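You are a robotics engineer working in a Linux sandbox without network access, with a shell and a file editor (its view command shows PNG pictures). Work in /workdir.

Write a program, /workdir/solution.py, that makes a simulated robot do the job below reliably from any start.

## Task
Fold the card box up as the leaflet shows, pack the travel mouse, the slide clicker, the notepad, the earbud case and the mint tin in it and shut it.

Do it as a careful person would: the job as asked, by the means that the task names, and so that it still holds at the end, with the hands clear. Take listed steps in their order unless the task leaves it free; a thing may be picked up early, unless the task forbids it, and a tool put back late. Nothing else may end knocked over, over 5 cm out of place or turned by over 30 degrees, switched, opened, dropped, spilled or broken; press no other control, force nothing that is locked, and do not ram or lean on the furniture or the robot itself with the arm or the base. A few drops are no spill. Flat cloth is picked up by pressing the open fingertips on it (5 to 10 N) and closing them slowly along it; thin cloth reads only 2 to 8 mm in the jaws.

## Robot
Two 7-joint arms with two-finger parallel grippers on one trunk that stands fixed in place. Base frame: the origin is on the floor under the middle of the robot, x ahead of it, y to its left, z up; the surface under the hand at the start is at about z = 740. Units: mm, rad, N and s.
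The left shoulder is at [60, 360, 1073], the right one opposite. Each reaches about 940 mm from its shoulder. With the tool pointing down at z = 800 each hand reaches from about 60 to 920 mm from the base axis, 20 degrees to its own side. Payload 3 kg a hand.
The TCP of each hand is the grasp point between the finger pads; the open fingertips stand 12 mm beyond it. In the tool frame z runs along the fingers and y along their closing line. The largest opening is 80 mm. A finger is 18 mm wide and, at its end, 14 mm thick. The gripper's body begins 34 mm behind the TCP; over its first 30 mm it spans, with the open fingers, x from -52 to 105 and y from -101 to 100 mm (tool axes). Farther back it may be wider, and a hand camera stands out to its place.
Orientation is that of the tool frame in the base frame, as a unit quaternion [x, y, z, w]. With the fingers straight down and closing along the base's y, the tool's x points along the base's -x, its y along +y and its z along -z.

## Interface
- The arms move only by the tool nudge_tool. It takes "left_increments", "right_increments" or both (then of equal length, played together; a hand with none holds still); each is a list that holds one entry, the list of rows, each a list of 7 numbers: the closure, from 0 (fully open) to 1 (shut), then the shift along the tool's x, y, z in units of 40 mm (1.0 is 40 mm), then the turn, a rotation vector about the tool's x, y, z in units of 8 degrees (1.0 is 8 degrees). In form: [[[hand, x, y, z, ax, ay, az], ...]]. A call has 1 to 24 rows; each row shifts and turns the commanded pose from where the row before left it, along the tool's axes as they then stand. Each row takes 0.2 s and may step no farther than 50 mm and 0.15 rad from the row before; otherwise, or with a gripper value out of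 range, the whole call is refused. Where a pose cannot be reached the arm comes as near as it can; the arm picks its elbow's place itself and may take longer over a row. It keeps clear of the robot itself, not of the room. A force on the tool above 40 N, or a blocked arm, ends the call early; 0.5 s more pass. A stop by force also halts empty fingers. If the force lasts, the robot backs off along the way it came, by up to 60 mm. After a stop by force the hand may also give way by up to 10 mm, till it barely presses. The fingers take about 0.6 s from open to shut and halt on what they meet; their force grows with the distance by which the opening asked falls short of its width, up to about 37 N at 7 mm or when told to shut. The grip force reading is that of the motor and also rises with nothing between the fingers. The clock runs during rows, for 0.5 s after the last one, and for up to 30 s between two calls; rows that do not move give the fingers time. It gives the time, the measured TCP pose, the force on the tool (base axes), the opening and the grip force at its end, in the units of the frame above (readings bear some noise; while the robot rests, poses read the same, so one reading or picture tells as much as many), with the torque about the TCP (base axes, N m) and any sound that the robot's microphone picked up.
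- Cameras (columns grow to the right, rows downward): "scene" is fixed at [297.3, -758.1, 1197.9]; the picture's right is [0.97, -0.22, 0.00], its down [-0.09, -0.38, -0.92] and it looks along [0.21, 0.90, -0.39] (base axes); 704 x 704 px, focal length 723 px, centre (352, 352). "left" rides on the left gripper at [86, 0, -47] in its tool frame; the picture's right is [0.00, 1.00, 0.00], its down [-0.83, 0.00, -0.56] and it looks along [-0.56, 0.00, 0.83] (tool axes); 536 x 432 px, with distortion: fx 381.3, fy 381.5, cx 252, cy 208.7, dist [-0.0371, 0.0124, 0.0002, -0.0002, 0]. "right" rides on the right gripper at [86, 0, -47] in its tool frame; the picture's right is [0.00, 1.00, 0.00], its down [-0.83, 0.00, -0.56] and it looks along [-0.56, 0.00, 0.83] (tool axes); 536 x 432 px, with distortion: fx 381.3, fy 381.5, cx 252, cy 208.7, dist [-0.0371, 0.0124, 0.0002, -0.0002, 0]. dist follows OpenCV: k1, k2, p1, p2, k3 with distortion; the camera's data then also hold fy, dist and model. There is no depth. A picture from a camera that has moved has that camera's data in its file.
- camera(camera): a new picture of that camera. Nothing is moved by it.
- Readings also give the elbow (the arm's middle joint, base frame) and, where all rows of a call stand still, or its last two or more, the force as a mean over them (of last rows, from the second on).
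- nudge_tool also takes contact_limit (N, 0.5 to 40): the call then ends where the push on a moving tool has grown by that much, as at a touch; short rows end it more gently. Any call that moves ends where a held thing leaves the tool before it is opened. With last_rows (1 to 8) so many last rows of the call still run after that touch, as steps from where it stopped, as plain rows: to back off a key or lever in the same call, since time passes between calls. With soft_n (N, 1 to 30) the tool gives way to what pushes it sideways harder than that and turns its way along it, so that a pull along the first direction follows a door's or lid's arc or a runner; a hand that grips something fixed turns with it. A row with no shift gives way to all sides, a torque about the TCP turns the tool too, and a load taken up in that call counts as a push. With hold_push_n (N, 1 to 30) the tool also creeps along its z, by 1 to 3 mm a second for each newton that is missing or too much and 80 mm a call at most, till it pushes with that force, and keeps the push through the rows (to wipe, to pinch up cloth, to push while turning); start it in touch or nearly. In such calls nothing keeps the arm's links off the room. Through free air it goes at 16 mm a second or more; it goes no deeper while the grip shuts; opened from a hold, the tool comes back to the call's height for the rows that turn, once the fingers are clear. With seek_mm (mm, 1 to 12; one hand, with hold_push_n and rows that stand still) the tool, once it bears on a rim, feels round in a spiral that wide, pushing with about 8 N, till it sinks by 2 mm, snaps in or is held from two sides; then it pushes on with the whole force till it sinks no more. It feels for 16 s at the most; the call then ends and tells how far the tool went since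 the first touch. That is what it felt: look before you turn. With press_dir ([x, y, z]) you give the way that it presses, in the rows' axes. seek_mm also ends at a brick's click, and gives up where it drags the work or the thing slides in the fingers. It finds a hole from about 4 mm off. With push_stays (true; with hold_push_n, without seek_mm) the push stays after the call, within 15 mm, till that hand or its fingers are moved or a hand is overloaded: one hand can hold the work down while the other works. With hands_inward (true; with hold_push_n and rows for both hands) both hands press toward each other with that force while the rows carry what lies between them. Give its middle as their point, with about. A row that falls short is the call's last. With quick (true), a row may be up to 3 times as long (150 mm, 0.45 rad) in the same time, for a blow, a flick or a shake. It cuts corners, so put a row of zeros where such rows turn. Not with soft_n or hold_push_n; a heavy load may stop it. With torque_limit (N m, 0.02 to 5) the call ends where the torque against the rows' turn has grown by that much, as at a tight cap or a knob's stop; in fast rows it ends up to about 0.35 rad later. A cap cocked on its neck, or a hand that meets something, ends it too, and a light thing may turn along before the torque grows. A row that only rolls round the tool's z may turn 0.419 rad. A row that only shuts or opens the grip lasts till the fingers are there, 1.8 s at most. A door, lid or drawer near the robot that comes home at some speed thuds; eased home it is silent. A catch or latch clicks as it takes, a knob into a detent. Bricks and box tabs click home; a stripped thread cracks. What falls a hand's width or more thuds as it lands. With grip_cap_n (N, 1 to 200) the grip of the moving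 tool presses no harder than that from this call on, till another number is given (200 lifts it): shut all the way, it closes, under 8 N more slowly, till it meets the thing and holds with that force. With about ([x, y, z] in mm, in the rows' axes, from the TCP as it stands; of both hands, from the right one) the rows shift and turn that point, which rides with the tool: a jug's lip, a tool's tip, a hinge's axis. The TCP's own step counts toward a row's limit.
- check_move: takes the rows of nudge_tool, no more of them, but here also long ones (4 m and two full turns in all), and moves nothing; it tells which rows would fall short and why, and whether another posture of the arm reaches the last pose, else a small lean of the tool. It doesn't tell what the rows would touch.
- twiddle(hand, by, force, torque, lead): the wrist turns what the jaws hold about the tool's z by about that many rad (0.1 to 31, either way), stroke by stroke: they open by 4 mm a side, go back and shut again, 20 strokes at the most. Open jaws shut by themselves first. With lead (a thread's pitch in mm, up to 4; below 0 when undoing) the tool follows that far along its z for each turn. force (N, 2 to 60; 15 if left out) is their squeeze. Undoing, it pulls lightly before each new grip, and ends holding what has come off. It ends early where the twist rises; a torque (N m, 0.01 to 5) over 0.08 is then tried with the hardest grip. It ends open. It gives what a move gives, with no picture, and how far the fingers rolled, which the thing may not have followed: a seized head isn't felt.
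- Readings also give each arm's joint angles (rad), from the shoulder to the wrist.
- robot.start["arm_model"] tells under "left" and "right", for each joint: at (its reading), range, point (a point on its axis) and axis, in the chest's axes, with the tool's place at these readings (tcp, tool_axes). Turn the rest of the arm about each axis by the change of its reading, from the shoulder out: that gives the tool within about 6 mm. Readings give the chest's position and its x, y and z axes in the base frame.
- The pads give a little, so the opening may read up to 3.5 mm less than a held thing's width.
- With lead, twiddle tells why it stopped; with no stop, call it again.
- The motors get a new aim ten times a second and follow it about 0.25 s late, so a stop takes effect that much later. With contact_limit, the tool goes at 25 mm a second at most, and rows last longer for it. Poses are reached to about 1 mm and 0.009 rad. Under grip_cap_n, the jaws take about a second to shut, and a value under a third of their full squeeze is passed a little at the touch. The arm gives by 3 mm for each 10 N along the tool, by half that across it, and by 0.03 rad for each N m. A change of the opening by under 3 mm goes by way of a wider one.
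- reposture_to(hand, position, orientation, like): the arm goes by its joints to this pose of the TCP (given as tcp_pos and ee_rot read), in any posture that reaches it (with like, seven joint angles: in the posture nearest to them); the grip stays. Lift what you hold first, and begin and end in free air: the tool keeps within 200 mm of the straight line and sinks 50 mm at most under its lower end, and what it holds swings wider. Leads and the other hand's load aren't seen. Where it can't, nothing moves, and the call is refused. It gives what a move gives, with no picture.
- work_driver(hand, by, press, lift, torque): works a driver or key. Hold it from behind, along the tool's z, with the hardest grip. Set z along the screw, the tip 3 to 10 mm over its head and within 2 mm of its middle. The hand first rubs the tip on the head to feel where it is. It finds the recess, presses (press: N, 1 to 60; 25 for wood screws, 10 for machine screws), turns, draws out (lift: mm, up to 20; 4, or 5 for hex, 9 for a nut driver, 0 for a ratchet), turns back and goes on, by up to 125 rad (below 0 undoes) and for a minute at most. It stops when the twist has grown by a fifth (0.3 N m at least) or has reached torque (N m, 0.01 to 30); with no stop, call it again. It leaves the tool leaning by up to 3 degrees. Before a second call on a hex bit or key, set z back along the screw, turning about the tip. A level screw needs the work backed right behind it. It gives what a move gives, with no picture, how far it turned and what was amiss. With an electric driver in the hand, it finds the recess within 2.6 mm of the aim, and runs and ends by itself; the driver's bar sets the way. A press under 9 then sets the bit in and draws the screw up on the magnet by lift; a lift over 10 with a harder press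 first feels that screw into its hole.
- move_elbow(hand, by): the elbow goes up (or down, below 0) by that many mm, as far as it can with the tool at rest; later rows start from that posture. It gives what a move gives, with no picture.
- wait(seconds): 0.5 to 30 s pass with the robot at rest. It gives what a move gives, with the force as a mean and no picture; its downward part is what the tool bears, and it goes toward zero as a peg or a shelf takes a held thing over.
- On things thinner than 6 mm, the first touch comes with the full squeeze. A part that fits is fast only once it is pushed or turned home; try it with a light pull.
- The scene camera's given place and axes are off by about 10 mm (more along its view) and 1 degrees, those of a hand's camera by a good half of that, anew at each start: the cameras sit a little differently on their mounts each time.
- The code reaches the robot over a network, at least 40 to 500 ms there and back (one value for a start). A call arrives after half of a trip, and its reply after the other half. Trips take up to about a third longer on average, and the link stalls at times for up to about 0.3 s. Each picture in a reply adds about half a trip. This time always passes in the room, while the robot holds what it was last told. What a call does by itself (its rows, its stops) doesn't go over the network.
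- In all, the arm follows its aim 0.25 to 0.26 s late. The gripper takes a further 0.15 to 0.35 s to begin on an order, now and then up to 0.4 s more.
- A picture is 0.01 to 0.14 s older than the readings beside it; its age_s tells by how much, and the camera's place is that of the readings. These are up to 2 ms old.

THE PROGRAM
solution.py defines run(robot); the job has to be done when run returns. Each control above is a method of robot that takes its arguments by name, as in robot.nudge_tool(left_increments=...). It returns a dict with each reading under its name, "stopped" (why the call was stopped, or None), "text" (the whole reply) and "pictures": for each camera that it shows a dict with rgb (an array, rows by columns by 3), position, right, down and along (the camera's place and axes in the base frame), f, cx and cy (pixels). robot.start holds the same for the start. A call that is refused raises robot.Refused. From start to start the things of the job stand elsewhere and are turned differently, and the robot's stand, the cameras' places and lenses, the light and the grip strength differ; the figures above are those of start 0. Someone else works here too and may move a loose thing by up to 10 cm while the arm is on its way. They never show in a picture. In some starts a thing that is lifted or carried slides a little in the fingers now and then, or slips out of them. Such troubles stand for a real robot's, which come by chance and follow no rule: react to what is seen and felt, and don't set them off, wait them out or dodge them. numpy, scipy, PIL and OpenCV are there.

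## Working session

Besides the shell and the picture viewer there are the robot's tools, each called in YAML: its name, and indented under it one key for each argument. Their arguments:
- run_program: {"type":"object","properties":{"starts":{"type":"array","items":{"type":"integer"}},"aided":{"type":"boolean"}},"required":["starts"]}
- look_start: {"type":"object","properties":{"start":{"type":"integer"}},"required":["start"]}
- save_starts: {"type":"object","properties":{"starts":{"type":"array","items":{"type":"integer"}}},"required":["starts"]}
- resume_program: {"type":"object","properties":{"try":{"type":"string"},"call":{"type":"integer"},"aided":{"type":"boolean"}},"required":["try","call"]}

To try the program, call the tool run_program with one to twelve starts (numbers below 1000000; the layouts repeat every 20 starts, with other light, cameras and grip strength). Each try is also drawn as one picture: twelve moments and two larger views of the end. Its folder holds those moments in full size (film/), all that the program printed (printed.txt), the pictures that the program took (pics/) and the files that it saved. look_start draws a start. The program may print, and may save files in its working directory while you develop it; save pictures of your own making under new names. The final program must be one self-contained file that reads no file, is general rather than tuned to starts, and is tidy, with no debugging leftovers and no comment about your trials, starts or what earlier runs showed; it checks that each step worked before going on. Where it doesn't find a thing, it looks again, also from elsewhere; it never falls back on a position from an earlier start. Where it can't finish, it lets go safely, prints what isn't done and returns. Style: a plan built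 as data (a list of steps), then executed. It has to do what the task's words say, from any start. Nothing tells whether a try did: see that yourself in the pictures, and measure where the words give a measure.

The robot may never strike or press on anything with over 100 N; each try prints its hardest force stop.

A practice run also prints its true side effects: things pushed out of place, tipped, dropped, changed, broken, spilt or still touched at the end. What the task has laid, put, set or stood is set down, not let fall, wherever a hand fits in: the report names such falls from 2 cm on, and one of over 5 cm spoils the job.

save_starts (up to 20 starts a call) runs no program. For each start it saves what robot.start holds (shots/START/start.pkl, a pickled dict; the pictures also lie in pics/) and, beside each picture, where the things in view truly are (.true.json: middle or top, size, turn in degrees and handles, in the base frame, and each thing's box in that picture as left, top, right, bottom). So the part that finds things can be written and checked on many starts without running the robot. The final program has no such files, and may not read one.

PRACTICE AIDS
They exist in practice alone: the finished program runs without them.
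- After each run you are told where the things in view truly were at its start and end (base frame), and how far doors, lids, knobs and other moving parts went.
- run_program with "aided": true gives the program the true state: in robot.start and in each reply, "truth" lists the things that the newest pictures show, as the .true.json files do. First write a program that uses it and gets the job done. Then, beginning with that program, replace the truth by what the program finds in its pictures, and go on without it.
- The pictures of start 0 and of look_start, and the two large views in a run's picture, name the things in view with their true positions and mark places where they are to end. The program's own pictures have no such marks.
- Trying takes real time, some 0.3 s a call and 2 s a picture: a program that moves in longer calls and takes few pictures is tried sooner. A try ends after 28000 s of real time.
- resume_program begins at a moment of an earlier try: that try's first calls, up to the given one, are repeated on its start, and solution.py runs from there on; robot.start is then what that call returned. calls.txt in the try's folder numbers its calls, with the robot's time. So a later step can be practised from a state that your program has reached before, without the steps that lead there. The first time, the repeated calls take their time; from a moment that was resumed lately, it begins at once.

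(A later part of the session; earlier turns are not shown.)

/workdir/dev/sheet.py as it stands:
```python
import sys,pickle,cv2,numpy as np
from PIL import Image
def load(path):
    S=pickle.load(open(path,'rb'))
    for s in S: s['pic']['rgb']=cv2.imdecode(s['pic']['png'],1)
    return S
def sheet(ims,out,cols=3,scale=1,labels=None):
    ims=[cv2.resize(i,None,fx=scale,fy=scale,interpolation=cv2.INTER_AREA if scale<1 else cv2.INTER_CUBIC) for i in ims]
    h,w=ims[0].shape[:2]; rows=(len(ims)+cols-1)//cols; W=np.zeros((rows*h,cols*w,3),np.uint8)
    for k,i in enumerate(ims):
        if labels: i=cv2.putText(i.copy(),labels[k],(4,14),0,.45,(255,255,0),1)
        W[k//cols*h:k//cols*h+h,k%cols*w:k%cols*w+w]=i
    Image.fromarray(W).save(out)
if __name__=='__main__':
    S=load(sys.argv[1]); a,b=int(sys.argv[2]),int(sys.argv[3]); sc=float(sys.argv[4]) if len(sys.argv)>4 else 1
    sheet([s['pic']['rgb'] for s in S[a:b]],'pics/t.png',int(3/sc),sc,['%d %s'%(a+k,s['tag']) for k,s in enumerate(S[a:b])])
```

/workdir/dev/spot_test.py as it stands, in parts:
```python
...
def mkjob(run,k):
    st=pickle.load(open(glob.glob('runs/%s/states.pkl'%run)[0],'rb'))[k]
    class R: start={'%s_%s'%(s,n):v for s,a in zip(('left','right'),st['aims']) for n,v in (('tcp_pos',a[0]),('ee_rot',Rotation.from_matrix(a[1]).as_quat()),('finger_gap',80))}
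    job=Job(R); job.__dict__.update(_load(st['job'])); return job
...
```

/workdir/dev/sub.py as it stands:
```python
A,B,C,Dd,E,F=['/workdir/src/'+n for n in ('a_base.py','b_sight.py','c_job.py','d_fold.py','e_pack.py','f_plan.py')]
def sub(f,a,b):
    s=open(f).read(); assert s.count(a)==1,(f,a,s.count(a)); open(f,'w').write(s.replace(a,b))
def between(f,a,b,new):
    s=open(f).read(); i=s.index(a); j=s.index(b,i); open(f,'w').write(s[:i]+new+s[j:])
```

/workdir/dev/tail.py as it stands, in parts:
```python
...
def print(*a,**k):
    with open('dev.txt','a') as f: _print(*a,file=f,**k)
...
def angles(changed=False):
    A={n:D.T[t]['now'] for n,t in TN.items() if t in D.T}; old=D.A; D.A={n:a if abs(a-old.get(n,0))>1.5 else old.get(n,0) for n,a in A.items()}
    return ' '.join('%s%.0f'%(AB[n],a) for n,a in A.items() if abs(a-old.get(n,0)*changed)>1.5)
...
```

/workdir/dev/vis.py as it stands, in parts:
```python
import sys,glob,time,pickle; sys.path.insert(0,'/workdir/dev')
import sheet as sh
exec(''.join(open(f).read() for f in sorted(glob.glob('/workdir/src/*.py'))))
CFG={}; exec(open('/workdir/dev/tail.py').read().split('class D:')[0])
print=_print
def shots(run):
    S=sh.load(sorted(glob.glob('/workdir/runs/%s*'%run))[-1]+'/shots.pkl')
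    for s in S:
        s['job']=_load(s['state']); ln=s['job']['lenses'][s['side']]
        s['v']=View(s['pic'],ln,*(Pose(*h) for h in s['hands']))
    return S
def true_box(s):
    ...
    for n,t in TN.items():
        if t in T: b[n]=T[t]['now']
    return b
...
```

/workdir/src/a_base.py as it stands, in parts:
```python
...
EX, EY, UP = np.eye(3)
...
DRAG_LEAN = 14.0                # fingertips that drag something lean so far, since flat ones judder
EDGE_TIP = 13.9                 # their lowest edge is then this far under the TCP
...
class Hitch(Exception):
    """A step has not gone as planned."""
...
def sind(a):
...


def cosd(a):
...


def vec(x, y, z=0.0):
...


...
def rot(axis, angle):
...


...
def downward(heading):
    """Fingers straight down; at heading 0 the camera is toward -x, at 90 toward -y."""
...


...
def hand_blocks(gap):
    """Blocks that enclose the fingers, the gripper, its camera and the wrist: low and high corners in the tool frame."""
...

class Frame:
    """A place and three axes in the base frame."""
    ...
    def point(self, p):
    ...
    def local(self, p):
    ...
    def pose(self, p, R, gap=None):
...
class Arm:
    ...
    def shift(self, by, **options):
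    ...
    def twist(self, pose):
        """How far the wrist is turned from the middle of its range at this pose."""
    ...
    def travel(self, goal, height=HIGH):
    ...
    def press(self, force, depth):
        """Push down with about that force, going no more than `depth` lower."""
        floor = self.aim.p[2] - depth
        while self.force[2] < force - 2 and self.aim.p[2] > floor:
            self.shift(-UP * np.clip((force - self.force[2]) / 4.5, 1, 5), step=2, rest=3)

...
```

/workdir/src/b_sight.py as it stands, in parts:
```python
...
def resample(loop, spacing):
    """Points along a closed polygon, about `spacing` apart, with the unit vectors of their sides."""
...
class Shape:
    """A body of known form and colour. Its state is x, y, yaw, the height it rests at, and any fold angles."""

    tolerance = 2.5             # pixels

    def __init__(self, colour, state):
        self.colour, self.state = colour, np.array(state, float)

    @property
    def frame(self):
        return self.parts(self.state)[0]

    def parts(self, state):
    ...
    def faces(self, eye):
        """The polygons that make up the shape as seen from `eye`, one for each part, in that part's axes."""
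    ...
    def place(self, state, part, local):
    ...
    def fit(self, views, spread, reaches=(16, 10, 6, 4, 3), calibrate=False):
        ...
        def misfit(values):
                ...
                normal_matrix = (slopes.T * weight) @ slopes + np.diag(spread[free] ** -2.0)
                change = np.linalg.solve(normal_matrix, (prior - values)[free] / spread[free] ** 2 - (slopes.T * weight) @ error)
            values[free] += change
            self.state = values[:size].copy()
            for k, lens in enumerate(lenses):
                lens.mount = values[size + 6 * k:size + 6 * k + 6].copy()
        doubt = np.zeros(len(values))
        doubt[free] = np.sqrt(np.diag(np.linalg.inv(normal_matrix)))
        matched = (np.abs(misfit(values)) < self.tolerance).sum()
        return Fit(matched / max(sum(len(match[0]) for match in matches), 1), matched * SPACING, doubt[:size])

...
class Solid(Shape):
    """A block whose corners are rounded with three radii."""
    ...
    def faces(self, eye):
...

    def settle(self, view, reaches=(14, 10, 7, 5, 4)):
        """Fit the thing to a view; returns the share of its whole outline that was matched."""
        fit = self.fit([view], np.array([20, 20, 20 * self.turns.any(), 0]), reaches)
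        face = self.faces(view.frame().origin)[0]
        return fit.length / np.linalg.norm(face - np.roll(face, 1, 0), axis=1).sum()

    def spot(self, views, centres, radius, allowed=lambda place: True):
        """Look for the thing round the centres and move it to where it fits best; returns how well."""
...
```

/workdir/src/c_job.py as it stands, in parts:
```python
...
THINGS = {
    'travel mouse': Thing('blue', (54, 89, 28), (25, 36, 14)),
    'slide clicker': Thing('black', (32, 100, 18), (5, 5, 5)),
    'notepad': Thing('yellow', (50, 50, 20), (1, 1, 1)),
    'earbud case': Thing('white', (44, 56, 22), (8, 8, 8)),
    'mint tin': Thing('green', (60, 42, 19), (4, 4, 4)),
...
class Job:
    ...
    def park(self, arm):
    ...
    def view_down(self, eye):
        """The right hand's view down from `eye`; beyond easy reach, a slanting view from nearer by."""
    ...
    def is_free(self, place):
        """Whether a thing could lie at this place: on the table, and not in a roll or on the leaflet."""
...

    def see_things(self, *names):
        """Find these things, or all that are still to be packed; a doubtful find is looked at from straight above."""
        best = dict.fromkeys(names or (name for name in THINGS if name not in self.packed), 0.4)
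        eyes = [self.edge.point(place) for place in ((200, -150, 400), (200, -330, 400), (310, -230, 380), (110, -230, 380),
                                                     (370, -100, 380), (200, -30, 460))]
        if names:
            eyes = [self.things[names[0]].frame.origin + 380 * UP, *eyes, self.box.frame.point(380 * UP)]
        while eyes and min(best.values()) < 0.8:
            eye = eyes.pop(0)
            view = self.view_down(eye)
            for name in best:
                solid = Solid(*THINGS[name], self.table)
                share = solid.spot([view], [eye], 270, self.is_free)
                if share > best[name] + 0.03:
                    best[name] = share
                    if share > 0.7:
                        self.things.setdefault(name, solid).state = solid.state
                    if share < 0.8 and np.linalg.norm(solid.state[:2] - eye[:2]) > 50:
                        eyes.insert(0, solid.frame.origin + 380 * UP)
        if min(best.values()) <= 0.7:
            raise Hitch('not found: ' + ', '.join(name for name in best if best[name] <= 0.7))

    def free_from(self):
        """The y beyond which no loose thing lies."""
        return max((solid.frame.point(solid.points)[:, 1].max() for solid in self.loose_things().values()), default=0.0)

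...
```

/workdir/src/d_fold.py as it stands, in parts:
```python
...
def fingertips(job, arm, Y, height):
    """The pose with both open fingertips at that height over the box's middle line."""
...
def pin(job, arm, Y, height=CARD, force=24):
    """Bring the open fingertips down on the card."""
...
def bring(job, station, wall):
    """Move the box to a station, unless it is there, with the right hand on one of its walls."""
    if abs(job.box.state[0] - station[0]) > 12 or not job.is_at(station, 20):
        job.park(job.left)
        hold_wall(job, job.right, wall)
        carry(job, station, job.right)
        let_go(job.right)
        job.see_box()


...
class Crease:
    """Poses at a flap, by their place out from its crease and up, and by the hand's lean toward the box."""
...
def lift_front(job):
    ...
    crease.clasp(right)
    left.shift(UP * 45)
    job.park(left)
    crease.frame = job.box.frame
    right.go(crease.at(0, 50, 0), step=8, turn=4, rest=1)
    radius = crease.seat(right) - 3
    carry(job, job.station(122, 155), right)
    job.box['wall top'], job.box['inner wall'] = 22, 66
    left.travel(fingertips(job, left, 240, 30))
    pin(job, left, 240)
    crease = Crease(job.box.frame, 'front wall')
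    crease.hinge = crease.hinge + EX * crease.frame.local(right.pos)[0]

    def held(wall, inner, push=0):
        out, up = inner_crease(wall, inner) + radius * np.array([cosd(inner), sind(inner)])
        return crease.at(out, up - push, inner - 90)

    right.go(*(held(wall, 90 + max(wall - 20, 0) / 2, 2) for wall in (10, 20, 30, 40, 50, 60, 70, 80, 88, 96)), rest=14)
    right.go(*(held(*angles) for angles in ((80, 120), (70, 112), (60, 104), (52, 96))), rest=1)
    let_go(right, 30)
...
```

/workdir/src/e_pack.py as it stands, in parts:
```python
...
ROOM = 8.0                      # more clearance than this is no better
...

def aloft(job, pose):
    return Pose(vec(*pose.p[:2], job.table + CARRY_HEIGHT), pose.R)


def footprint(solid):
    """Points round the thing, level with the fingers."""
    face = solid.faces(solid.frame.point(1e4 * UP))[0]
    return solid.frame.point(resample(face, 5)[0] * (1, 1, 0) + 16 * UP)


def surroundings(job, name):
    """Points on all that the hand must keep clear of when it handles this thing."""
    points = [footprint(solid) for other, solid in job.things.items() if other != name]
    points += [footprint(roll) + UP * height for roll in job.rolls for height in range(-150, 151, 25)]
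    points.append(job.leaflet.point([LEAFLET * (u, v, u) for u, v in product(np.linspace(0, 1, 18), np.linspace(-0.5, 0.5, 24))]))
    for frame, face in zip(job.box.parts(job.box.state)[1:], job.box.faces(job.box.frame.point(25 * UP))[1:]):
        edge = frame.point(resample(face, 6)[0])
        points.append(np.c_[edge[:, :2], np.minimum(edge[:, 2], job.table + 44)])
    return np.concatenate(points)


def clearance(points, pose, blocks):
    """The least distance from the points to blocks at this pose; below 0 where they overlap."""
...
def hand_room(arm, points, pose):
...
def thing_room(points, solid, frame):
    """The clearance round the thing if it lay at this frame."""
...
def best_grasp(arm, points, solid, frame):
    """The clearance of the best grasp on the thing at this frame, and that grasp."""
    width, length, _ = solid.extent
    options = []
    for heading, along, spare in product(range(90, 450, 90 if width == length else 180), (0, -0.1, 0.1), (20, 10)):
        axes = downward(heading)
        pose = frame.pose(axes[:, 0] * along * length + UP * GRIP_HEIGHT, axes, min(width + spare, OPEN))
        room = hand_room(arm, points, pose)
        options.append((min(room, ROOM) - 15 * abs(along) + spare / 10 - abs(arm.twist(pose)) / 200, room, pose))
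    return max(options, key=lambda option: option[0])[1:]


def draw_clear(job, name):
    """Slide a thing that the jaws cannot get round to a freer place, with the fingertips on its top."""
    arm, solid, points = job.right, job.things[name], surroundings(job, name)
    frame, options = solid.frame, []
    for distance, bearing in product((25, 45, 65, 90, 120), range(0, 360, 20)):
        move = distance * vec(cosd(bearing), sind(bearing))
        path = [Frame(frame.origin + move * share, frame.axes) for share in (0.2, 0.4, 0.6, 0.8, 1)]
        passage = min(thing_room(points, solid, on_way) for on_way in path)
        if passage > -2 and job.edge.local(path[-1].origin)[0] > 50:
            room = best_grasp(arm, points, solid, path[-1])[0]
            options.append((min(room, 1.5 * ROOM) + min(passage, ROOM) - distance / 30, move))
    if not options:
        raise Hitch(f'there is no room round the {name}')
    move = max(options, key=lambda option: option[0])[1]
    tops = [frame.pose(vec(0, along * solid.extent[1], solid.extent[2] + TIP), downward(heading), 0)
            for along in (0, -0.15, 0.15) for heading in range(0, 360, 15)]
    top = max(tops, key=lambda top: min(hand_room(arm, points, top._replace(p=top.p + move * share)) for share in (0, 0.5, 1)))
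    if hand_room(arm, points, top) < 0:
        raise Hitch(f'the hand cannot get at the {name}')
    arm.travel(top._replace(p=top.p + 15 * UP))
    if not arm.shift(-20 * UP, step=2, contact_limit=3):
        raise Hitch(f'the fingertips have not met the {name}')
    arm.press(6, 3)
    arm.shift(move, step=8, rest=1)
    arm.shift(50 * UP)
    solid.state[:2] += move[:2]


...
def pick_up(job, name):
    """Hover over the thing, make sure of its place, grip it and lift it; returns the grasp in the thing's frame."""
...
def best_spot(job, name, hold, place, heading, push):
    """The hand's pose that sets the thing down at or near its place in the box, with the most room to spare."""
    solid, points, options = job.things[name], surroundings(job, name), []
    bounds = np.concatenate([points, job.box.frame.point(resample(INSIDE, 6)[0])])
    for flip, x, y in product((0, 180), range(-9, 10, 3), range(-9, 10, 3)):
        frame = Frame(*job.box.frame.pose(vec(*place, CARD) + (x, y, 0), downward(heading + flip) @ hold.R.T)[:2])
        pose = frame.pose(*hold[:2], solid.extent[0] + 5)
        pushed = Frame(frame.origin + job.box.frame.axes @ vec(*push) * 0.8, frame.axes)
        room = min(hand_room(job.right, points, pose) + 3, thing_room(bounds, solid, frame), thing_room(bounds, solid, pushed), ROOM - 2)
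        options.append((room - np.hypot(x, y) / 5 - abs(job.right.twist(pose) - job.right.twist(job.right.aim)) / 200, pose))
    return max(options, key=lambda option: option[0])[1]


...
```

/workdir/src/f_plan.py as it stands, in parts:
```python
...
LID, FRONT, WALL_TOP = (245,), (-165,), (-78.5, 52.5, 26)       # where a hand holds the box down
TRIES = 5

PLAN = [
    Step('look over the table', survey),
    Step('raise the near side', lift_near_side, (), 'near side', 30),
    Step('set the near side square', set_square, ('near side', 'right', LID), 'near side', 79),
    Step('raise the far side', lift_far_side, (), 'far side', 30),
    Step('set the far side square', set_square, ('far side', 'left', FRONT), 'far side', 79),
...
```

```bash
cd /workdir; cat > /tmp/e2.py <<'EOF'
exec(open('/workdir/dev/sub.py').read())
# close views
sub(B,'''    """A body of known form and colour. Its state is x, y, yaw, the height it rests at, and any fold angles."""

    tolerance = 2.5             # pixels
''','''    """A body of known form and colour. Its state is x, y, yaw, the height it rests at, and any fold angles."""
''')
sub(B,"matched = (np.abs(misfit(values)) < self.tolerance).sum()","matched = (np.abs(misfit(values)) < max(reaches[-1] - 1.5, 2.5)).sum()")
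sub(B,'''    def settle(self, view, reaches=(14, 10, 7, 5, 4)):
        """Fit the thing to a view; returns the share of its whole outline that was matched."""
        fit = self.fit([view], np.array([20, 20, 20 * self.turns.any(), 0]), reaches)
''','''    def settle(self, view):
        """Fit the thing to a view; returns the share of its whole outline that was matched."""
        close = np.linalg.norm(view.frame().origin - self.frame.origin) < 220       # a millimetre is several pixels
        fit = self.fit([view], np.array([20, 20, 20 * self.turns.any(), 0]), (16, 12, 9, 7, 7) if close else (14, 10, 7, 5, 4))
''')
# all loose things
between(C,"    def see_things(self, *names):","    def free_from(self):",'''    def see_things(self, wanted=None):
        """Find the things that are still to be packed, or at least a wanted one; a doubtful find is looked at from above."""
        best = {name: 0.4 for name in THINGS if name not in self.packed}
        eyes = [self.edge.point(place) for place in ((200, -150, 400), (200, -330, 400), (310, -230, 380), (110, -230, 380),
                                                     (370, -100, 380), (200, -30, 460))]
        if wanted:
            eyes = [self.things[wanted].frame.origin + 380 * UP, *eyes, self.box.frame.point(380 * UP)]
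        while eyes and min(best.values()) < 0.8:
            eye = eyes.pop(0)
            view = self.view_down(eye)
            for name in best:
                solid = Solid(*THINGS[name], self.table)
                share = solid.spot([view], [eye], 270, self.is_free)
                if share > best[name] + 0.03:
                    best[name] = share
                    if share > 0.7:
                        self.things.setdefault(name, solid).state = solid.state
                    if share < 0.8 and np.linalg.norm(solid.state[:2] - eye[:2]) > 50:
                        eyes.insert(0, solid.frame.origin + 380 * UP)
        missing = [name for name in best if best[name] <= 0.7 and wanted in (name, None)]
        if missing:
            raise Hitch('not found: ' + ', '.join(missing))

''')
sub(A,"""        while self.force[2] < force - 2 and self.aim.p[2] > floor:
            self.shift(-UP * np.clip((force - self.force[2]) / 4.5, 1, 5), step=2, rest=3)""",
"""        while (missing := force - np.linalg.norm(self.force)) > 2 and self.aim.p[2] > floor:
            self.shift(-UP * np.clip(missing / 4.5, 1, 5), step=2, rest=3)""")
sub(Dd,"""    left.travel(fingertips(job, left, 240, 30))
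    pin(job, left, 240)
    crease = Crease(job.box.frame, 'front wall')
    crease.hinge""","""    left.travel(fingertips(job, left, 262, 30))
    pin(job, left, 262)
    crease = Crease(job.box.frame, 'front wall')
    crease.hinge""")
sub(F,"TRIES = 5","TRIES = 7")
sub(E,'''    """Points round the thing, level with the fingers."""
    face = solid.faces(solid.frame.point(1e4 * UP))[0]
    return solid.frame.point(resample(face, 5)[0] * (1, 1, 0) + 16 * UP)''','''    """Points round the thing, level with its top."""
    face = solid.faces(solid.frame.point(1e4 * UP))[0]
    return solid.frame.point(resample(face, 5)[0] * (1, 1, 0) + solid.extent[2] * UP)''')
sub(E,"footprint(roll) + UP * height for roll in job.rolls for height in range(-150, 151, 25)]","footprint(roll) - UP * depth for roll in job.rolls for depth in range(0, 151, 25)]")
between(E,"def draw_clear(job, name):","    arm.travel(top._replace(p=top.p + 15 * UP))",'''def best_drag(job, name):
    """Where to set the fingertips on a thing's top, and how to move them, to bring it to the freest place."""
    arm, solid, points = job.right, job.things[name], surroundings(job, name)
    frame, moves, tops = solid.frame, [], []
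    for distance, bearing in product((25, 45, 65, 90, 120), range(0, 360, 20)):
        move = distance * vec(cosd(bearing), sind(bearing))
        path = [Frame(frame.origin + move * share, frame.axes) for share in (0.2, 0.4, 0.6, 0.8, 1)]
        passage = min(thing_room(points, solid, on_way) for on_way in path)
        if passage > min(thing_room(points, solid, frame), 0) - 2 and job.edge.local(path[-1].origin)[0] > 50:
            room = best_grasp(arm, points, solid, path[-1])[0]
            moves.append((min(room, 1.5 * ROOM) + min(passage, ROOM) - distance / 30, move))
    for (x, y), heading, lean in product(((0, 0), (0, -0.15), (0, 0.15), (0, -0.3), (0, 0.3), (-0.22, 0), (0.22, 0)),
                                         range(0, 360, 15), (DRAG_LEAN, -DRAG_LEAN, -22, 30)):
        top = frame.pose(solid.extent * (x, y, 1) + EDGE_TIP * UP, downward(heading) @ rot(EY, lean), 0)
        room, cost = hand_room(arm, points, top), 20 * np.hypot(x, y) + abs(lean) / 5 + abs(arm.twist(top)) / 100
        if room > 0:
            tops.append((min(room, ROOM) - cost, cost, top))
    options = []
    for (merit, move), (_, cost, top) in product(best_of(moves, 8), best_of(tops, 40)):
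        room = min(hand_room(arm, points, top._replace(p=top.p + move * share)) for share in (0, 0.3, 0.6, 1))
        if room > 0:
            options.append((merit + min(room, ROOM) - cost, top, move))
    if not options:
        raise Hitch(f'the hand cannot get at the {name}')
    return best_of(options)[0][1:]


def draw_clear(job, name):
    """Slide a thing that the jaws cannot get round to a freer place."""
    arm, solid = job.right, job.things[name]
    top, move = best_drag(job, name)
''')
sub(E,"def aloft(job, pose):",'''def best_of(options, count=1):
    """The best few options; each begins with its merit."""
    return sorted(options, key=lambda option: -option[0])[:count]


def aloft(job, pose):''')
sub(E,"    return max(options, key=lambda option: option[0])[1:]","    return best_of(options)[0][1:]")
sub(E,"    return max(options, key=lambda option: option[0])[1]","    return best_of(options)[0][1]")
sub(E,"""    job.park(job.left)
    hold = pick_up(job, name)""","""    job.park(job.left)
    job.see_things(name)
    hold = pick_up(job, name)""")
EOF
python3 /tmp/e2.py; cat > /tmp/t7.py <<'EOF'
import sys; sys.path.insert(0,'dev')
from spot_test import *
import time
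from multiprocessing import Pool
def one(arg):
    run,seed=arg; rng=np.random.default_rng(seed); out=[]
    for k in range(17,22):
        try: job=mkjob(run,k)
        except KeyError: continue
        name=PLAN[k].arguments[0]; s=job.things[name]; s0=s.state.copy(); pts=surroundings(job,name); n=0
        while n<4:
            a=rng.uniform(0,360); s.state=s0+[*(rng.uniform(30,100)*np.array([cosd(a),sind(a)])),rng.uniform(-30,30),0]
            r=thing_room(pts,s,s.frame)
            if r<2 or not job.is_free(s.state[:2]) or job.edge.local(s.frame.origin)[0]<35: continue
            if best_grasp(job.right,pts,s,s.frame)[0]>=3: 
                if rng.random()<0.9: continue
            n+=1; steps=[]; t=time.time(); first=s.state.copy()
            try:
                for _ in range(5):
                    if best_grasp(job.right,pts,s,s.frame)[0]>=3: break
                    top,move=best_drag(job,name); s.state[:2]+=move[:2]; steps.append('%.0f/%.0f'%(np.linalg.norm(move),np.degrees(np.arcsin(top.R[2,0]))))
                else: steps.append('NEVER')
            except Hitch as e: steps.append('FAIL')
            dr=min(np.linalg.norm(first[:2]-q.state[:2]) for q in job.rolls)
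            out.append((run,name,round(r,1),round(dr),first[:3].round(),steps,round(time.time()-t,1)))
    return out
with Pool(2) as p:
    R=sum(p.map(one,[('080_start%d'%k,k) for k in (33,31,34,36,25,26,29,30,21,42,52,39)]),[])
from collections import Counter
print(Counter(len(r[5]) for r in R), Counter(x.split('/')[-1] for r in R for x in r[5]), max(r[6] for r in R))
for r in R:
    if len(r[5])>1 or 'FAIL' in r[5]: print(r)
job=mkjob('080_start36',19); s=job.things['notepad']; s.state[:3]+=(-70.2,-15.9,92.5); top,move=best_drag(job,'notepad'); print(s.state,top,move,hand_room(job.right,surroundings(job,'notepad'),top))
EOF
time python3 /tmp/t7.py
```

```text
Counter({1: 133, 0: 87}) Counter({'-14': 63, '14': 54, '-22': 9, '30': 4, 'FAIL': 3}) 1.0
('080_start29', 'mint tin', np.float64(6.9), 55, array([ 555., -270.,   10.]), ['FAIL'], 0.5)
('080_start52', 'slide clicker', 16.0, 64, array([ 470., -214.,   70.]), ['FAIL'], 0.5)
('080_start52', 'slide clicker', np.float64(10.6), 53, array([ 550., -221.,   70.]), ['FAIL'], 0.4)
[ 394.4 -409.8  176.   740.1] Pose(p=array([ 394.9, -402.3,  774. ]), R=array([[-0.2,  1. ,  0. ],
       [ 1. ,  0.2, -0.2],
       [-0.2,  0. , -1. ]]), gap=0) [61.1 22.2  0. ] 7.8397779897640305
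real	0m49.612s
user	1m27.099s
sys	0m0.199s
```

```bash
cd /workdir; cat > /tmp/t8.py <<'EOF'
import sys; sys.path.insert(0,'dev')
from spot_test import *
ims=[]
for run,k,st in (('080_start29',21,(555,-270,10)),('080_start52',18,(470,-214,70)),('080_start52',18,(550,-221,70))):
    job=mkjob(run,k); name=PLAN[k].arguments[0]; s=job.things[name]; s.state[:3]=st; pts=surroundings(job,name); arm=job.right
    best=[]
    for (x, y), heading, lean in product(((0, 0), (0, -0.15), (0, 0.15), (0, -0.3), (0, 0.3), (-0.22, 0), (0.22, 0)),range(0, 360, 15), (DRAG_LEAN, -DRAG_LEAN, -22, 30,-30,45,60)):
        top = s.frame.pose(s.extent * (x, y, 1) + EDGE_TIP * UP, downward(heading) @ rot(EY, lean), 0)
        best.append((round(clearance(pts,top,hand_blocks(0)),1),x,y,(heading+st[2])%360,lean,round(arm.twist(top))))
    print(run,name,[r.state[:2] for r in job.rolls]); print(sorted(best)[::-1][:12]); print([b for b in sorted(best)[::-1] if abs(b[5])<152][:8])
    im=np.full((500,500,3),255,np.uint8)
    for p in pts: cv2.circle(im,(int(250-(p[1]-st[1])),int(250-(p[0]-st[0]))),1,(0,0,0),-1)
    for p in footprint(s): cv2.circle(im,(int(250-(p[1]-st[1])),int(250-(p[0]-st[0]))),1,(255,0,0),-1)
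    ims.append(im)
sh.sheet(ims,'/tmp/a.png',3,1,['a','b','c'])
EOF
python3 /tmp/t8.py | sed 's/np.float64//g'
```

```text
080_start29 mint tin [array([ 455. , -324.2]), array([ 550.5, -324.3]), array([ 646.1, -324.4])]
[(16.0, 0, 0.3, 85, 60, -2), ((15.7), 0, 0.3, 100, 60, 4), ((13.8), 0, 0.3, 70, 60, -8), ((13.0), 0, 0.3, 265, -30, -173), ((11.6), 0, 0.3, 280, -30, -163), ((11.3), 0, 0.15, 85, 60, -1), ((10.1), 0, 0.3, 115, 60, 7), ((9.8), 0.22, 0, 70, 60, -7), ((9.8), 0, 0.15, 100, 60, 4), ((8.9), 0.22, 0, 85, 60, -1), ((8.8), 0, 0.15, 70, 60, -8), ((7.0), 0, 0.3, 265, -22, -169)]
[(16.0, 0, 0.3, 85, 60, -2), ((15.7), 0, 0.3, 100, 60, 4), ((13.8), 0, 0.3, 70, 60, -8), ((11.3), 0, 0.15, 85, 60, -1), ((10.1), 0, 0.3, 115, 60, 7), ((9.8), 0.22, 0, 70, 60, -7), ((9.8), 0, 0.15, 100, 60, 4), ((8.9), 0.22, 0, 85, 60, -1)]
080_start52 slide clicker [array([ 354.3, -273.8]), array([ 449.5, -274.1]), array([ 544.7, -274.4])]
[(16.0, 0.22, 0, 85, 60, -5), (16.0, 0.22, 0, 70, 60, -12), (16.0, 0, 0.3, 280, -30, -170), (16.0, 0, 0.3, 115, 60, 5), (16.0, 0, 0.3, 100, 60, 0), (16.0, 0, 0.3, 85, 60, -6), ((15.8), 0, 0.3, 265, -30, 180), ((15.7), 0, 0.15, 85, 60, -5), ((14.9), 0.22, 0, 265, -30, -179), ((13.7), 0, 0.3, 70, 60, -13), ((13.5), 0, 0.15, 70, 60, -13), ((13.5), 0, 0, 70, 60, -12)]
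[(16.0, 0.22, 0, 85, 60, -5), (16.0, 0.22, 0, 70, 60, -12), (16.0, 0, 0.3, 115, 60, 5), (16.0, 0, 0.3, 100, 60, 0), (16.0, 0, 0.3, 85, 60, -6), ((15.7), 0, 0.15, 85, 60, -5), ((13.7), 0, 0.3, 70, 60, -13), ((13.5), 0, 0.15, 70, 60, -13)]
080_start52 slide clicker [array([ 354.3, -273.8]), array([ 449.5, -274.1]), array([ 544.7, -274.4])]
[(16.0, 0, 0.3, 115, 60, 6), (16.0, 0, 0.3, 100, 60, 2), ((13.0), 0, 0.3, 280, -30, -167), ((11.7), 0, 0.3, 85, 60, -4), ((10.8), 0.22, 0, 85, 60, -3), ((9.5), 0, 0.15, 100, 60, 2), ((9.3), 0.22, 0, 70, 60, -10), ((8.2), 0.22, 0, 100, 60, 2), ((8.1), 0, 0.15, 85, 60, -4), ((7.9), 0, 0.3, 265, -30, -177), ((7.8), 0, 0.3, 40, 60, -29), ((7.3), 0, 0.3, 280, -22, -162)]
[(16.0, 0, 0.3, 115, 60, 6), (16.0, 0, 0.3, 100, 60, 2), ((11.7), 0, 0.3, 85, 60, -4), ((10.8), 0.22, 0, 85, 60, -3), ((9.5), 0, 0.15, 100, 60, 2), ((9.3), 0.22, 0, 70, 60, -10), ((8.2), 0.22, 0, 100, 60, 2), ((8.1), 0, 0.15, 85, 60, -4)]
```

View /tmp/a.png

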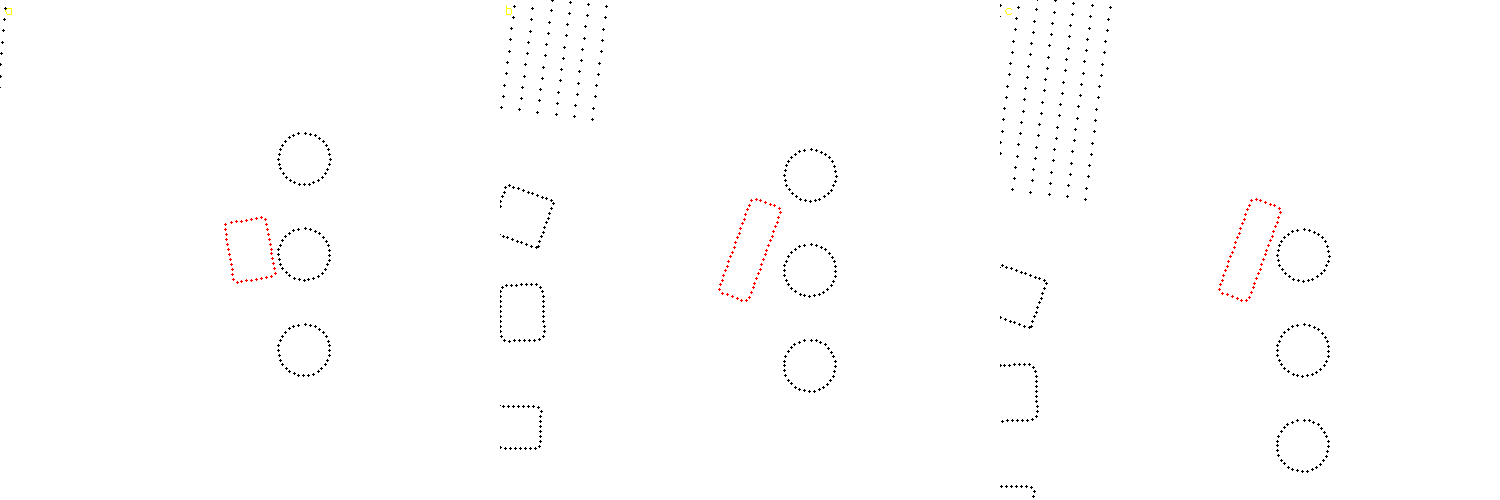

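```bash
cd /workdir; cat > /tmp/t9.py <<'EOF'
import sys; sys.path.insert(0,'/workdir/dev')
from vis import *
from multiprocessing import Pool
np.set_printoptions(precision=1,suppress=True,linewidth=200)
def one(run):
    out=[]
    for i,s in enumerate(shots(run)):
        k=int(s['tag'].split('/')[0])
        if not 17<=k<=21 or s['hands'][0][0][2]>840: continue
        name=PLAN[k].arguments[0]; job=object.__new__(Job); job.__dict__.update(s['job']); t=job.things[name]; T=s['truth'][name]
        b=t.state.copy()
        if np.linalg.norm(b[:2]-T['centre'][:2])>15: 
            out.append((run,i,name,-t.settle(s['v']),np.zeros(2))); continue
        sh_=t.settle(s['v']); out.append((run,i,name,sh_,t.state[:2]-T['centre'][:2]))
    return out
with Pool(2) as p: R=sum(p.map(one,['080_start%d'%k for k in (33,31,34,36,25,26,29,30,21,42,52,39)]),[])
for n in THINGS:
    r=[x for x in R if x[2]==n and x[3]>0]; print(n,len(r),'share min %.2f med %.2f'%(min(x[3] for x in r),np.median([x[3] for x in r])),'err max %.1f'%max(np.abs(x[4]).max() for x in r))
print([(x[0],x[1],x[2],round(x[3],2)) for x in R if x[3]<=0])
EOF
python3 /tmp/t9.py; python3 dev/build.py
```

```text
travel mouse 14 share min 1.00 med 1.00 err max 4.1
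slide clicker 20 share min 0.88 med 0.98 err max 2.7
notepad 19 share min 1.00 med 1.00 err max 2.0
earbud case 10 share min 0.95 med 1.00 err max 1.8
mint tin 11 share min 0.99 med 1.00 err max 1.6
[('080_start33', 43, 'notepad', np.float64(-0.37)), ('080_start34', 56, 'mint tin', np.float64(-0.0)), ('080_start36', 45, 'notepad', np.float64(-0.0)), ('080_start25', 35, 'travel mouse', np.float64(-0.0)), ('080_start26', 55, 'travel mouse', np.float64(-1.0)), ('080_start42', 42, 'slide clicker', np.float64(-0.08)), ('080_start42', 46, 'slide clicker', np.float64(-0.0))]
```

run_program:
  starts: [36,26,20,23,24,27,28,35,37,38,49,41]
  aided: true

```text
start 36: the program ran to its end; ended at 1408 s after 630 calls; force stops 2, the hardest at 46 N; side effects: none; picture: runs/081_start36/film.png
truly, at the start (base frame, mm): card box middle [500.0, 35.0, 741.0], turned 14.0 degrees; travel mouse middle [384.0, -184.0, 754.0], turned 106.0 degrees; card box inside top [499.0, 37.0, 743.0], turned 14.0 degrees; slide clicker middle [512.0, -279.0, 749.0], turned -16.0 degrees; notepad middle [465.0, -393.0, 750.0], turned 174.0 degrees; earbud case middle [385.0, -335.0, 751.0], turned -10.0 degrees; mint tin middle [651.0, -252.0, 749.0], turned 85.0 degrees; blue bag roll middle [405.0, -475.0, 822.0], turned -90.0 degrees; box leaflet middle [785.0, 47.0, 873.0], turned -90.0 degrees; black bag roll middle [500.0, -475.0, 822.0], turned -90.0 degrees; card box right side middle [617.0, 65.0, 741.0], turned to 0.0 degrees (shut 90.0, open 0.0); card box right front ear middle [643.0, -39.0, 741.0], turned to -0.0 degrees (shut 90.0, open 0.0); card box right back ear middle [591.0, 167.0, 741.0], turned to 0.0 degrees (shut 90.0, open 0.0); card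 box front wall middle [526.0, -68.0, 741.0], turned to -0.0 degrees (shut 90.0, open 0.0); green bag roll middle [595.0, -475.0, 822.0], turned -90.0 degrees; card box wall top middle [533.0, -95.0, 741.0], turned to -0.0 degrees (shut 90.0, open 0.0)
truly, at the end (base frame, mm): card box middle [411.0, -16.0, 741.0], turned -1.0 degrees; blue bag roll middle [405.0, -475.0, 822.0], turned -90.0 degrees; card box wall top middle [410.0, -94.0, 791.0], turned to 88.7 degrees (shut 90.0, open 0.0); black bag roll middle [500.0, -475.0, 822.0], turned -90.0 degrees; card box front wall middle [409.0, -98.0, 766.0], turned to 89.5 degrees (shut 90.0, open 0.0); card box lid flap middle [410.0, -87.0, 772.0], turned to 86.2 degrees (shut 90.0, open 0.0); card box inner wall middle [410.0, -91.0, 767.0], turned to 91.9 degrees (shut 90.0, open 0.0); card box left front ear middle [342.0, -93.0, 766.0], turned to 89.6 degrees (shut 90.0, open 0.0); green bag roll middle [595.0, -475.0, 822.0], turned -90.0 degrees; card box lid middle [411.0, -9.0, 791.0], turned to 92.1 degrees (shut 90.0, open 0.0); card box left lid wing middle [321.0, -10.0, 772.0], turned to 93.9 degrees (shut 90.0, open 0.0); card box left side middle [314.0, -14.0, 766.0], turned to 89.2 degrees (shut 90.0, open 0.0); card box right side middle [508.0, -18.0, 766.0], turned to 89.2 degrees (shut 90.0, open 0.0); rod middle [500.0, -564.0, 760.0], turned -90.0 degrees; card box back wall middle [413.0, 67.0, 766.0], turned to 87.4 degrees (shut 90.0, open 0.0); rod middle [500.0, -604.0, 760.0], turned -90.0 degrees
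truly, parts that move: card box right side turns from 90 (shut) to 0 (open) degrees: 0 at the start, 0 to 146.5 on the way, 89.2 at the end; card box right front ear turns from 90 (shut) to 0 (open) degrees: -0 at the start, -23.5 to 148.8 on the way, 89.6 at the end; card box right back ear turns from 90 (shut) to 0 (open) degrees: 0 at the start, -23.8 to 148.1 on the way, 89.4 at the end; card box front wall turns from 90 (shut) to 0 (open) degrees: -0 at the start, -1.2 to 98 on the way, 89.5 at the end; card box wall top turns from 90 (shut) to 0 (open) degrees: -0 at the start, -0.3 to 88.7 on the way, 88.7 at the end; card box back wall turns from 90 (shut) to 0 (open) degrees: -0 at the start, -0.7 to 90.5 on the way, 87.4 at the end; card box inner wall turns from 90 (shut) to 0 (open) degrees: 0 at the start, 0 to 124.1 on the way, 91.9 at the end; card box left side turns from 90 (shut) to 0 (open) degrees: 0 at the start, 0 to 144.1 on the way, 89.2 at the end
UNDONE [] step 23 hitches [10, 14, 21]

start 26: the program ran to its end; ended at 1290 s after 672 calls; force stops 2, the hardest at 40 N; side effects: none; picture: runs/081_start26/film.png
truly, at the start (base frame, mm): card box middle [469.0, 188.0, 741.0], turned -5.0 degrees; travel mouse middle [541.0, -193.0, 754.0], turned 93.0 degrees; card box inside top [470.0, 190.0, 743.0], turned -5.0 degrees; slide clicker middle [371.0, -218.0, 749.0], turned 165.0 degrees; notepad middle [664.0, -99.0, 750.0], turned -86.0 degrees; earbud case middle [319.0, -42.0, 751.0], turned 59.0 degrees; mint tin middle [422.0, -87.0, 749.0], turned 124.0 degrees; green bag roll middle [545.0, -325.0, 822.0], turned -90.0 degrees; black bag roll middle [450.0, -325.0, 822.0], turned -90.0 degrees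; box leaflet middle [714.0, 194.0, 873.0], turned -93.0 degrees; card box right side middle [590.0, 178.0, 741.0], turned to 0.0 degrees (shut 90.0, open 0.0); card box right back ear middle [599.0, 283.0, 741.0], turned to 0.0 degrees (shut 90.0, open 0.0); card box back wall middle [478.0, 294.0, 741.0], turned to -0.0 degrees (shut 90.0, open 0.0); card box right front ear middle [581.0, 71.0, 741.0], turned to -0.0 degrees (shut 90.0, open 0.0); card box front wall middle [461.0, 82.0, 741.0], turned to -0.0 degrees (shut 90.0, open 0.0); blue bag roll middle [355.0, -325.0, 822.0], turned -90.0 degrees
truly, at the end (base frame, mm): card box middle [400.0, 130.0, 741.0], turned 0.0 degrees; blue bag roll middle [355.0, -325.0, 822.0], turned -90.0 degrees; black bag roll middle [450.0, -325.0, 822.0], turned -90.0 degrees; green bag roll middle [545.0, -325.0, 822.0], turned -90.0 degrees; rod middle [450.0, -414.0, 760.0], turned -90.0 degrees; rod middle [450.0, -454.0, 760.0], turned -90.0 degrees; rod rest middle [450.0, -455.0, 751.0], turned 0.0 degrees; rod middle [450.0, -494.0, 760.0], turned -90.0 degrees; card box back wall middle [400.0, 213.0, 766.0], turned to 87.6 degrees (shut 90.0, open 0.0); card box wall top middle [399.0, 52.0, 791.0], turned to 89.2 degrees (shut 90.0, open 0.0); card box front wall middle [399.0, 48.0, 766.0], turned to 89.5 degrees (shut 90.0, open 0.0); card box inner wall middle [399.0, 55.0, 767.0], turned to 91.4 degrees (shut 90.0, open 0.0); card box lid middle [400.0, 137.0, 790.0], turned to 93.0 degrees (shut 90.0, open 0.0)
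truly, parts that move: card box right side turns from 90 (shut) to 0 (open) degrees: 0 at the start, 0 to 147.5 on the way, 89.3 at the end; card box right back ear turns from 90 (shut) to 0 (open) degrees: 0 at the start, -26.6 to 148.5 on the way, 89.4 at the end; card box back wall turns from 90 (shut) to 0 (open) degrees: -0 at the start, -2.7 to 90.5 on the way, 87.6 at the end; card box right front ear turns from 90 (shut) to 0 (open) degrees: -0 at the start, -26.3 to 149.4 on the way, 89.6 at the end; card box front wall turns from 90 (shut) to 0 (open) degrees: -0 at the start, -0.6 to 91.7 on the way, 89.5 at the end; card box wall top turns from 90 (shut) to 0 (open) degrees: -0 at the start, -0.3 to 89.2 on the way, 89.2 at the end; card box left back ear turns from 90 (shut) to 0 (open) degrees: 0 at the start, -9.9 to 148.4 on the way, 89.4 at the end; card box lid turns from 90 (shut) to 0 (open) degrees: 0 at the start, -3.8 to 93 on the way, 93 at the end
UNDONE [] step 23 hitches []

start 20: the program ran to its end; ended at 1174 s after 588 calls; force stops 0; side effects: none; picture: runs/081_start20/film.png
truly, at the start (base frame, mm): card box middle [408.0, 200.0, 741.0], turned 5.0 degrees; travel mouse middle [330.0, -77.0, 754.0], turned -62.0 degrees; card box inside top [407.0, 201.0, 743.0], turned 5.0 degrees; slide clicker middle [443.0, -216.0, 749.0], turned 157.0 degrees; notepad middle [320.0, -202.0, 750.0], turned -15.0 degrees; earbud case middle [676.0, -76.0, 751.0], turned 56.0 degrees; mint tin middle [521.0, -29.0, 749.0], turned 162.0 degrees; green bag roll middle [545.0, -325.0, 822.0], turned -90.0 degrees; black bag roll middle [450.0, -325.0, 822.0], turned -90.0 degrees; box leaflet middle [702.0, 209.0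, 873.0], turned -81.0 degrees; card box right side middle [528.0, 209.0, 741.0], turned to 0.0 degrees (shut 90.0, open 0.0); card box right back ear middle [520.0, 315.0, 741.0], turned to 0.0 degrees (shut 90.0, open 0.0); card box back wall middle [399.0, 306.0, 741.0], turned to -0.0 degrees (shut 90.0, open 0.0); blue bag roll middle [355.0, -325.0, 822.0], turned -90.0 degrees; card box right front ear middle [537.0, 102.0, 741.0], turned to -0.0 degrees (shut 90.0, open 0.0); rod middle [450.0, -414.0, 760.0], turned -90.0 degrees
truly, at the end (base frame, mm): card box middle [400.0, 138.0, 741.0], turned -1.0 degrees; blue bag roll middle [355.0, -325.0, 822.0], turned -90.0 degrees; black bag roll middle [450.0, -325.0, 822.0], turned -90.0 degrees; green bag roll middle [545.0, -325.0, 822.0], turned -90.0 degrees; rod middle [450.0, -414.0, 760.0], turned -90.0 degrees; rod middle [450.0, -454.0, 760.0], turned -90.0 degrees; rod rest middle [450.0, -455.0, 751.0], turned 0.0 degrees; rod middle [450.0, -494.0, 760.0], turned -90.0 degrees; card box back wall middle [401.0, 221.0, 766.0], turned to 88.0 degrees (shut 90.0, open 0.0); card box wall top middle [398.0, 60.0, 791.0], turned to 88.2 degrees (shut 90.0, open 0.0); card box front wall middle [398.0, 56.0, 766.0], turned to 89.5 degrees (shut 90.0, open 0.0); card box inner wall middle [398.0, 63.0, 767.0], turned to 92.3 degrees (shut 90.0, open 0.0); card box lid middle [400.0, 145.0, 790.0], turned to 92.5 degrees (shut 90.0, open 0.0)
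truly, parts that move: card box right side turns from 90 (shut) to 0 (open) degrees: 0 at the start, 0 to 148.2 on the way, 89.2 at the end; card box right back ear turns from 90 (shut) to 0 (open) degrees: 0 at the start, -27.9 to 148.4 on the way, 89.4 at the end; card box back wall turns from 90 (shut) to 0 (open) degrees: -0 at the start, -1.4 to 90.5 on the way, 88 at the end; card box right front ear turns from 90 (shut) to 0 (open) degrees: -0 at the start, -27.8 to 148.5 on the way, 89.6 at the end; card box front wall turns from 90 (shut) to 0 (open) degrees: -0 at the start, -0.2 to 91.8 on the way, 89.5 at the end; card box right lid wing turns from 90 (shut) to 0 (open) degrees: 0 at the start, 0 to 155.5 on the way, 91.2 at the end; card box left side turns from 90 (shut) to 0 (open) degrees: 0 at the start, 0 to 147.5 on the way, 89.2 at the end; card box left back ear turns from 90 (shut) to 0 (open) degrees: 0 at the start, -10.1 to 148.5 on the way, 89.4 at the end
UNDONE [] step 23 hitches []

start 23: the program ran to its end; ended at 1484 s after 636 calls; force stops 4, the hardest at 40 N; side effects: none; picture: runs/081_start23/film.png
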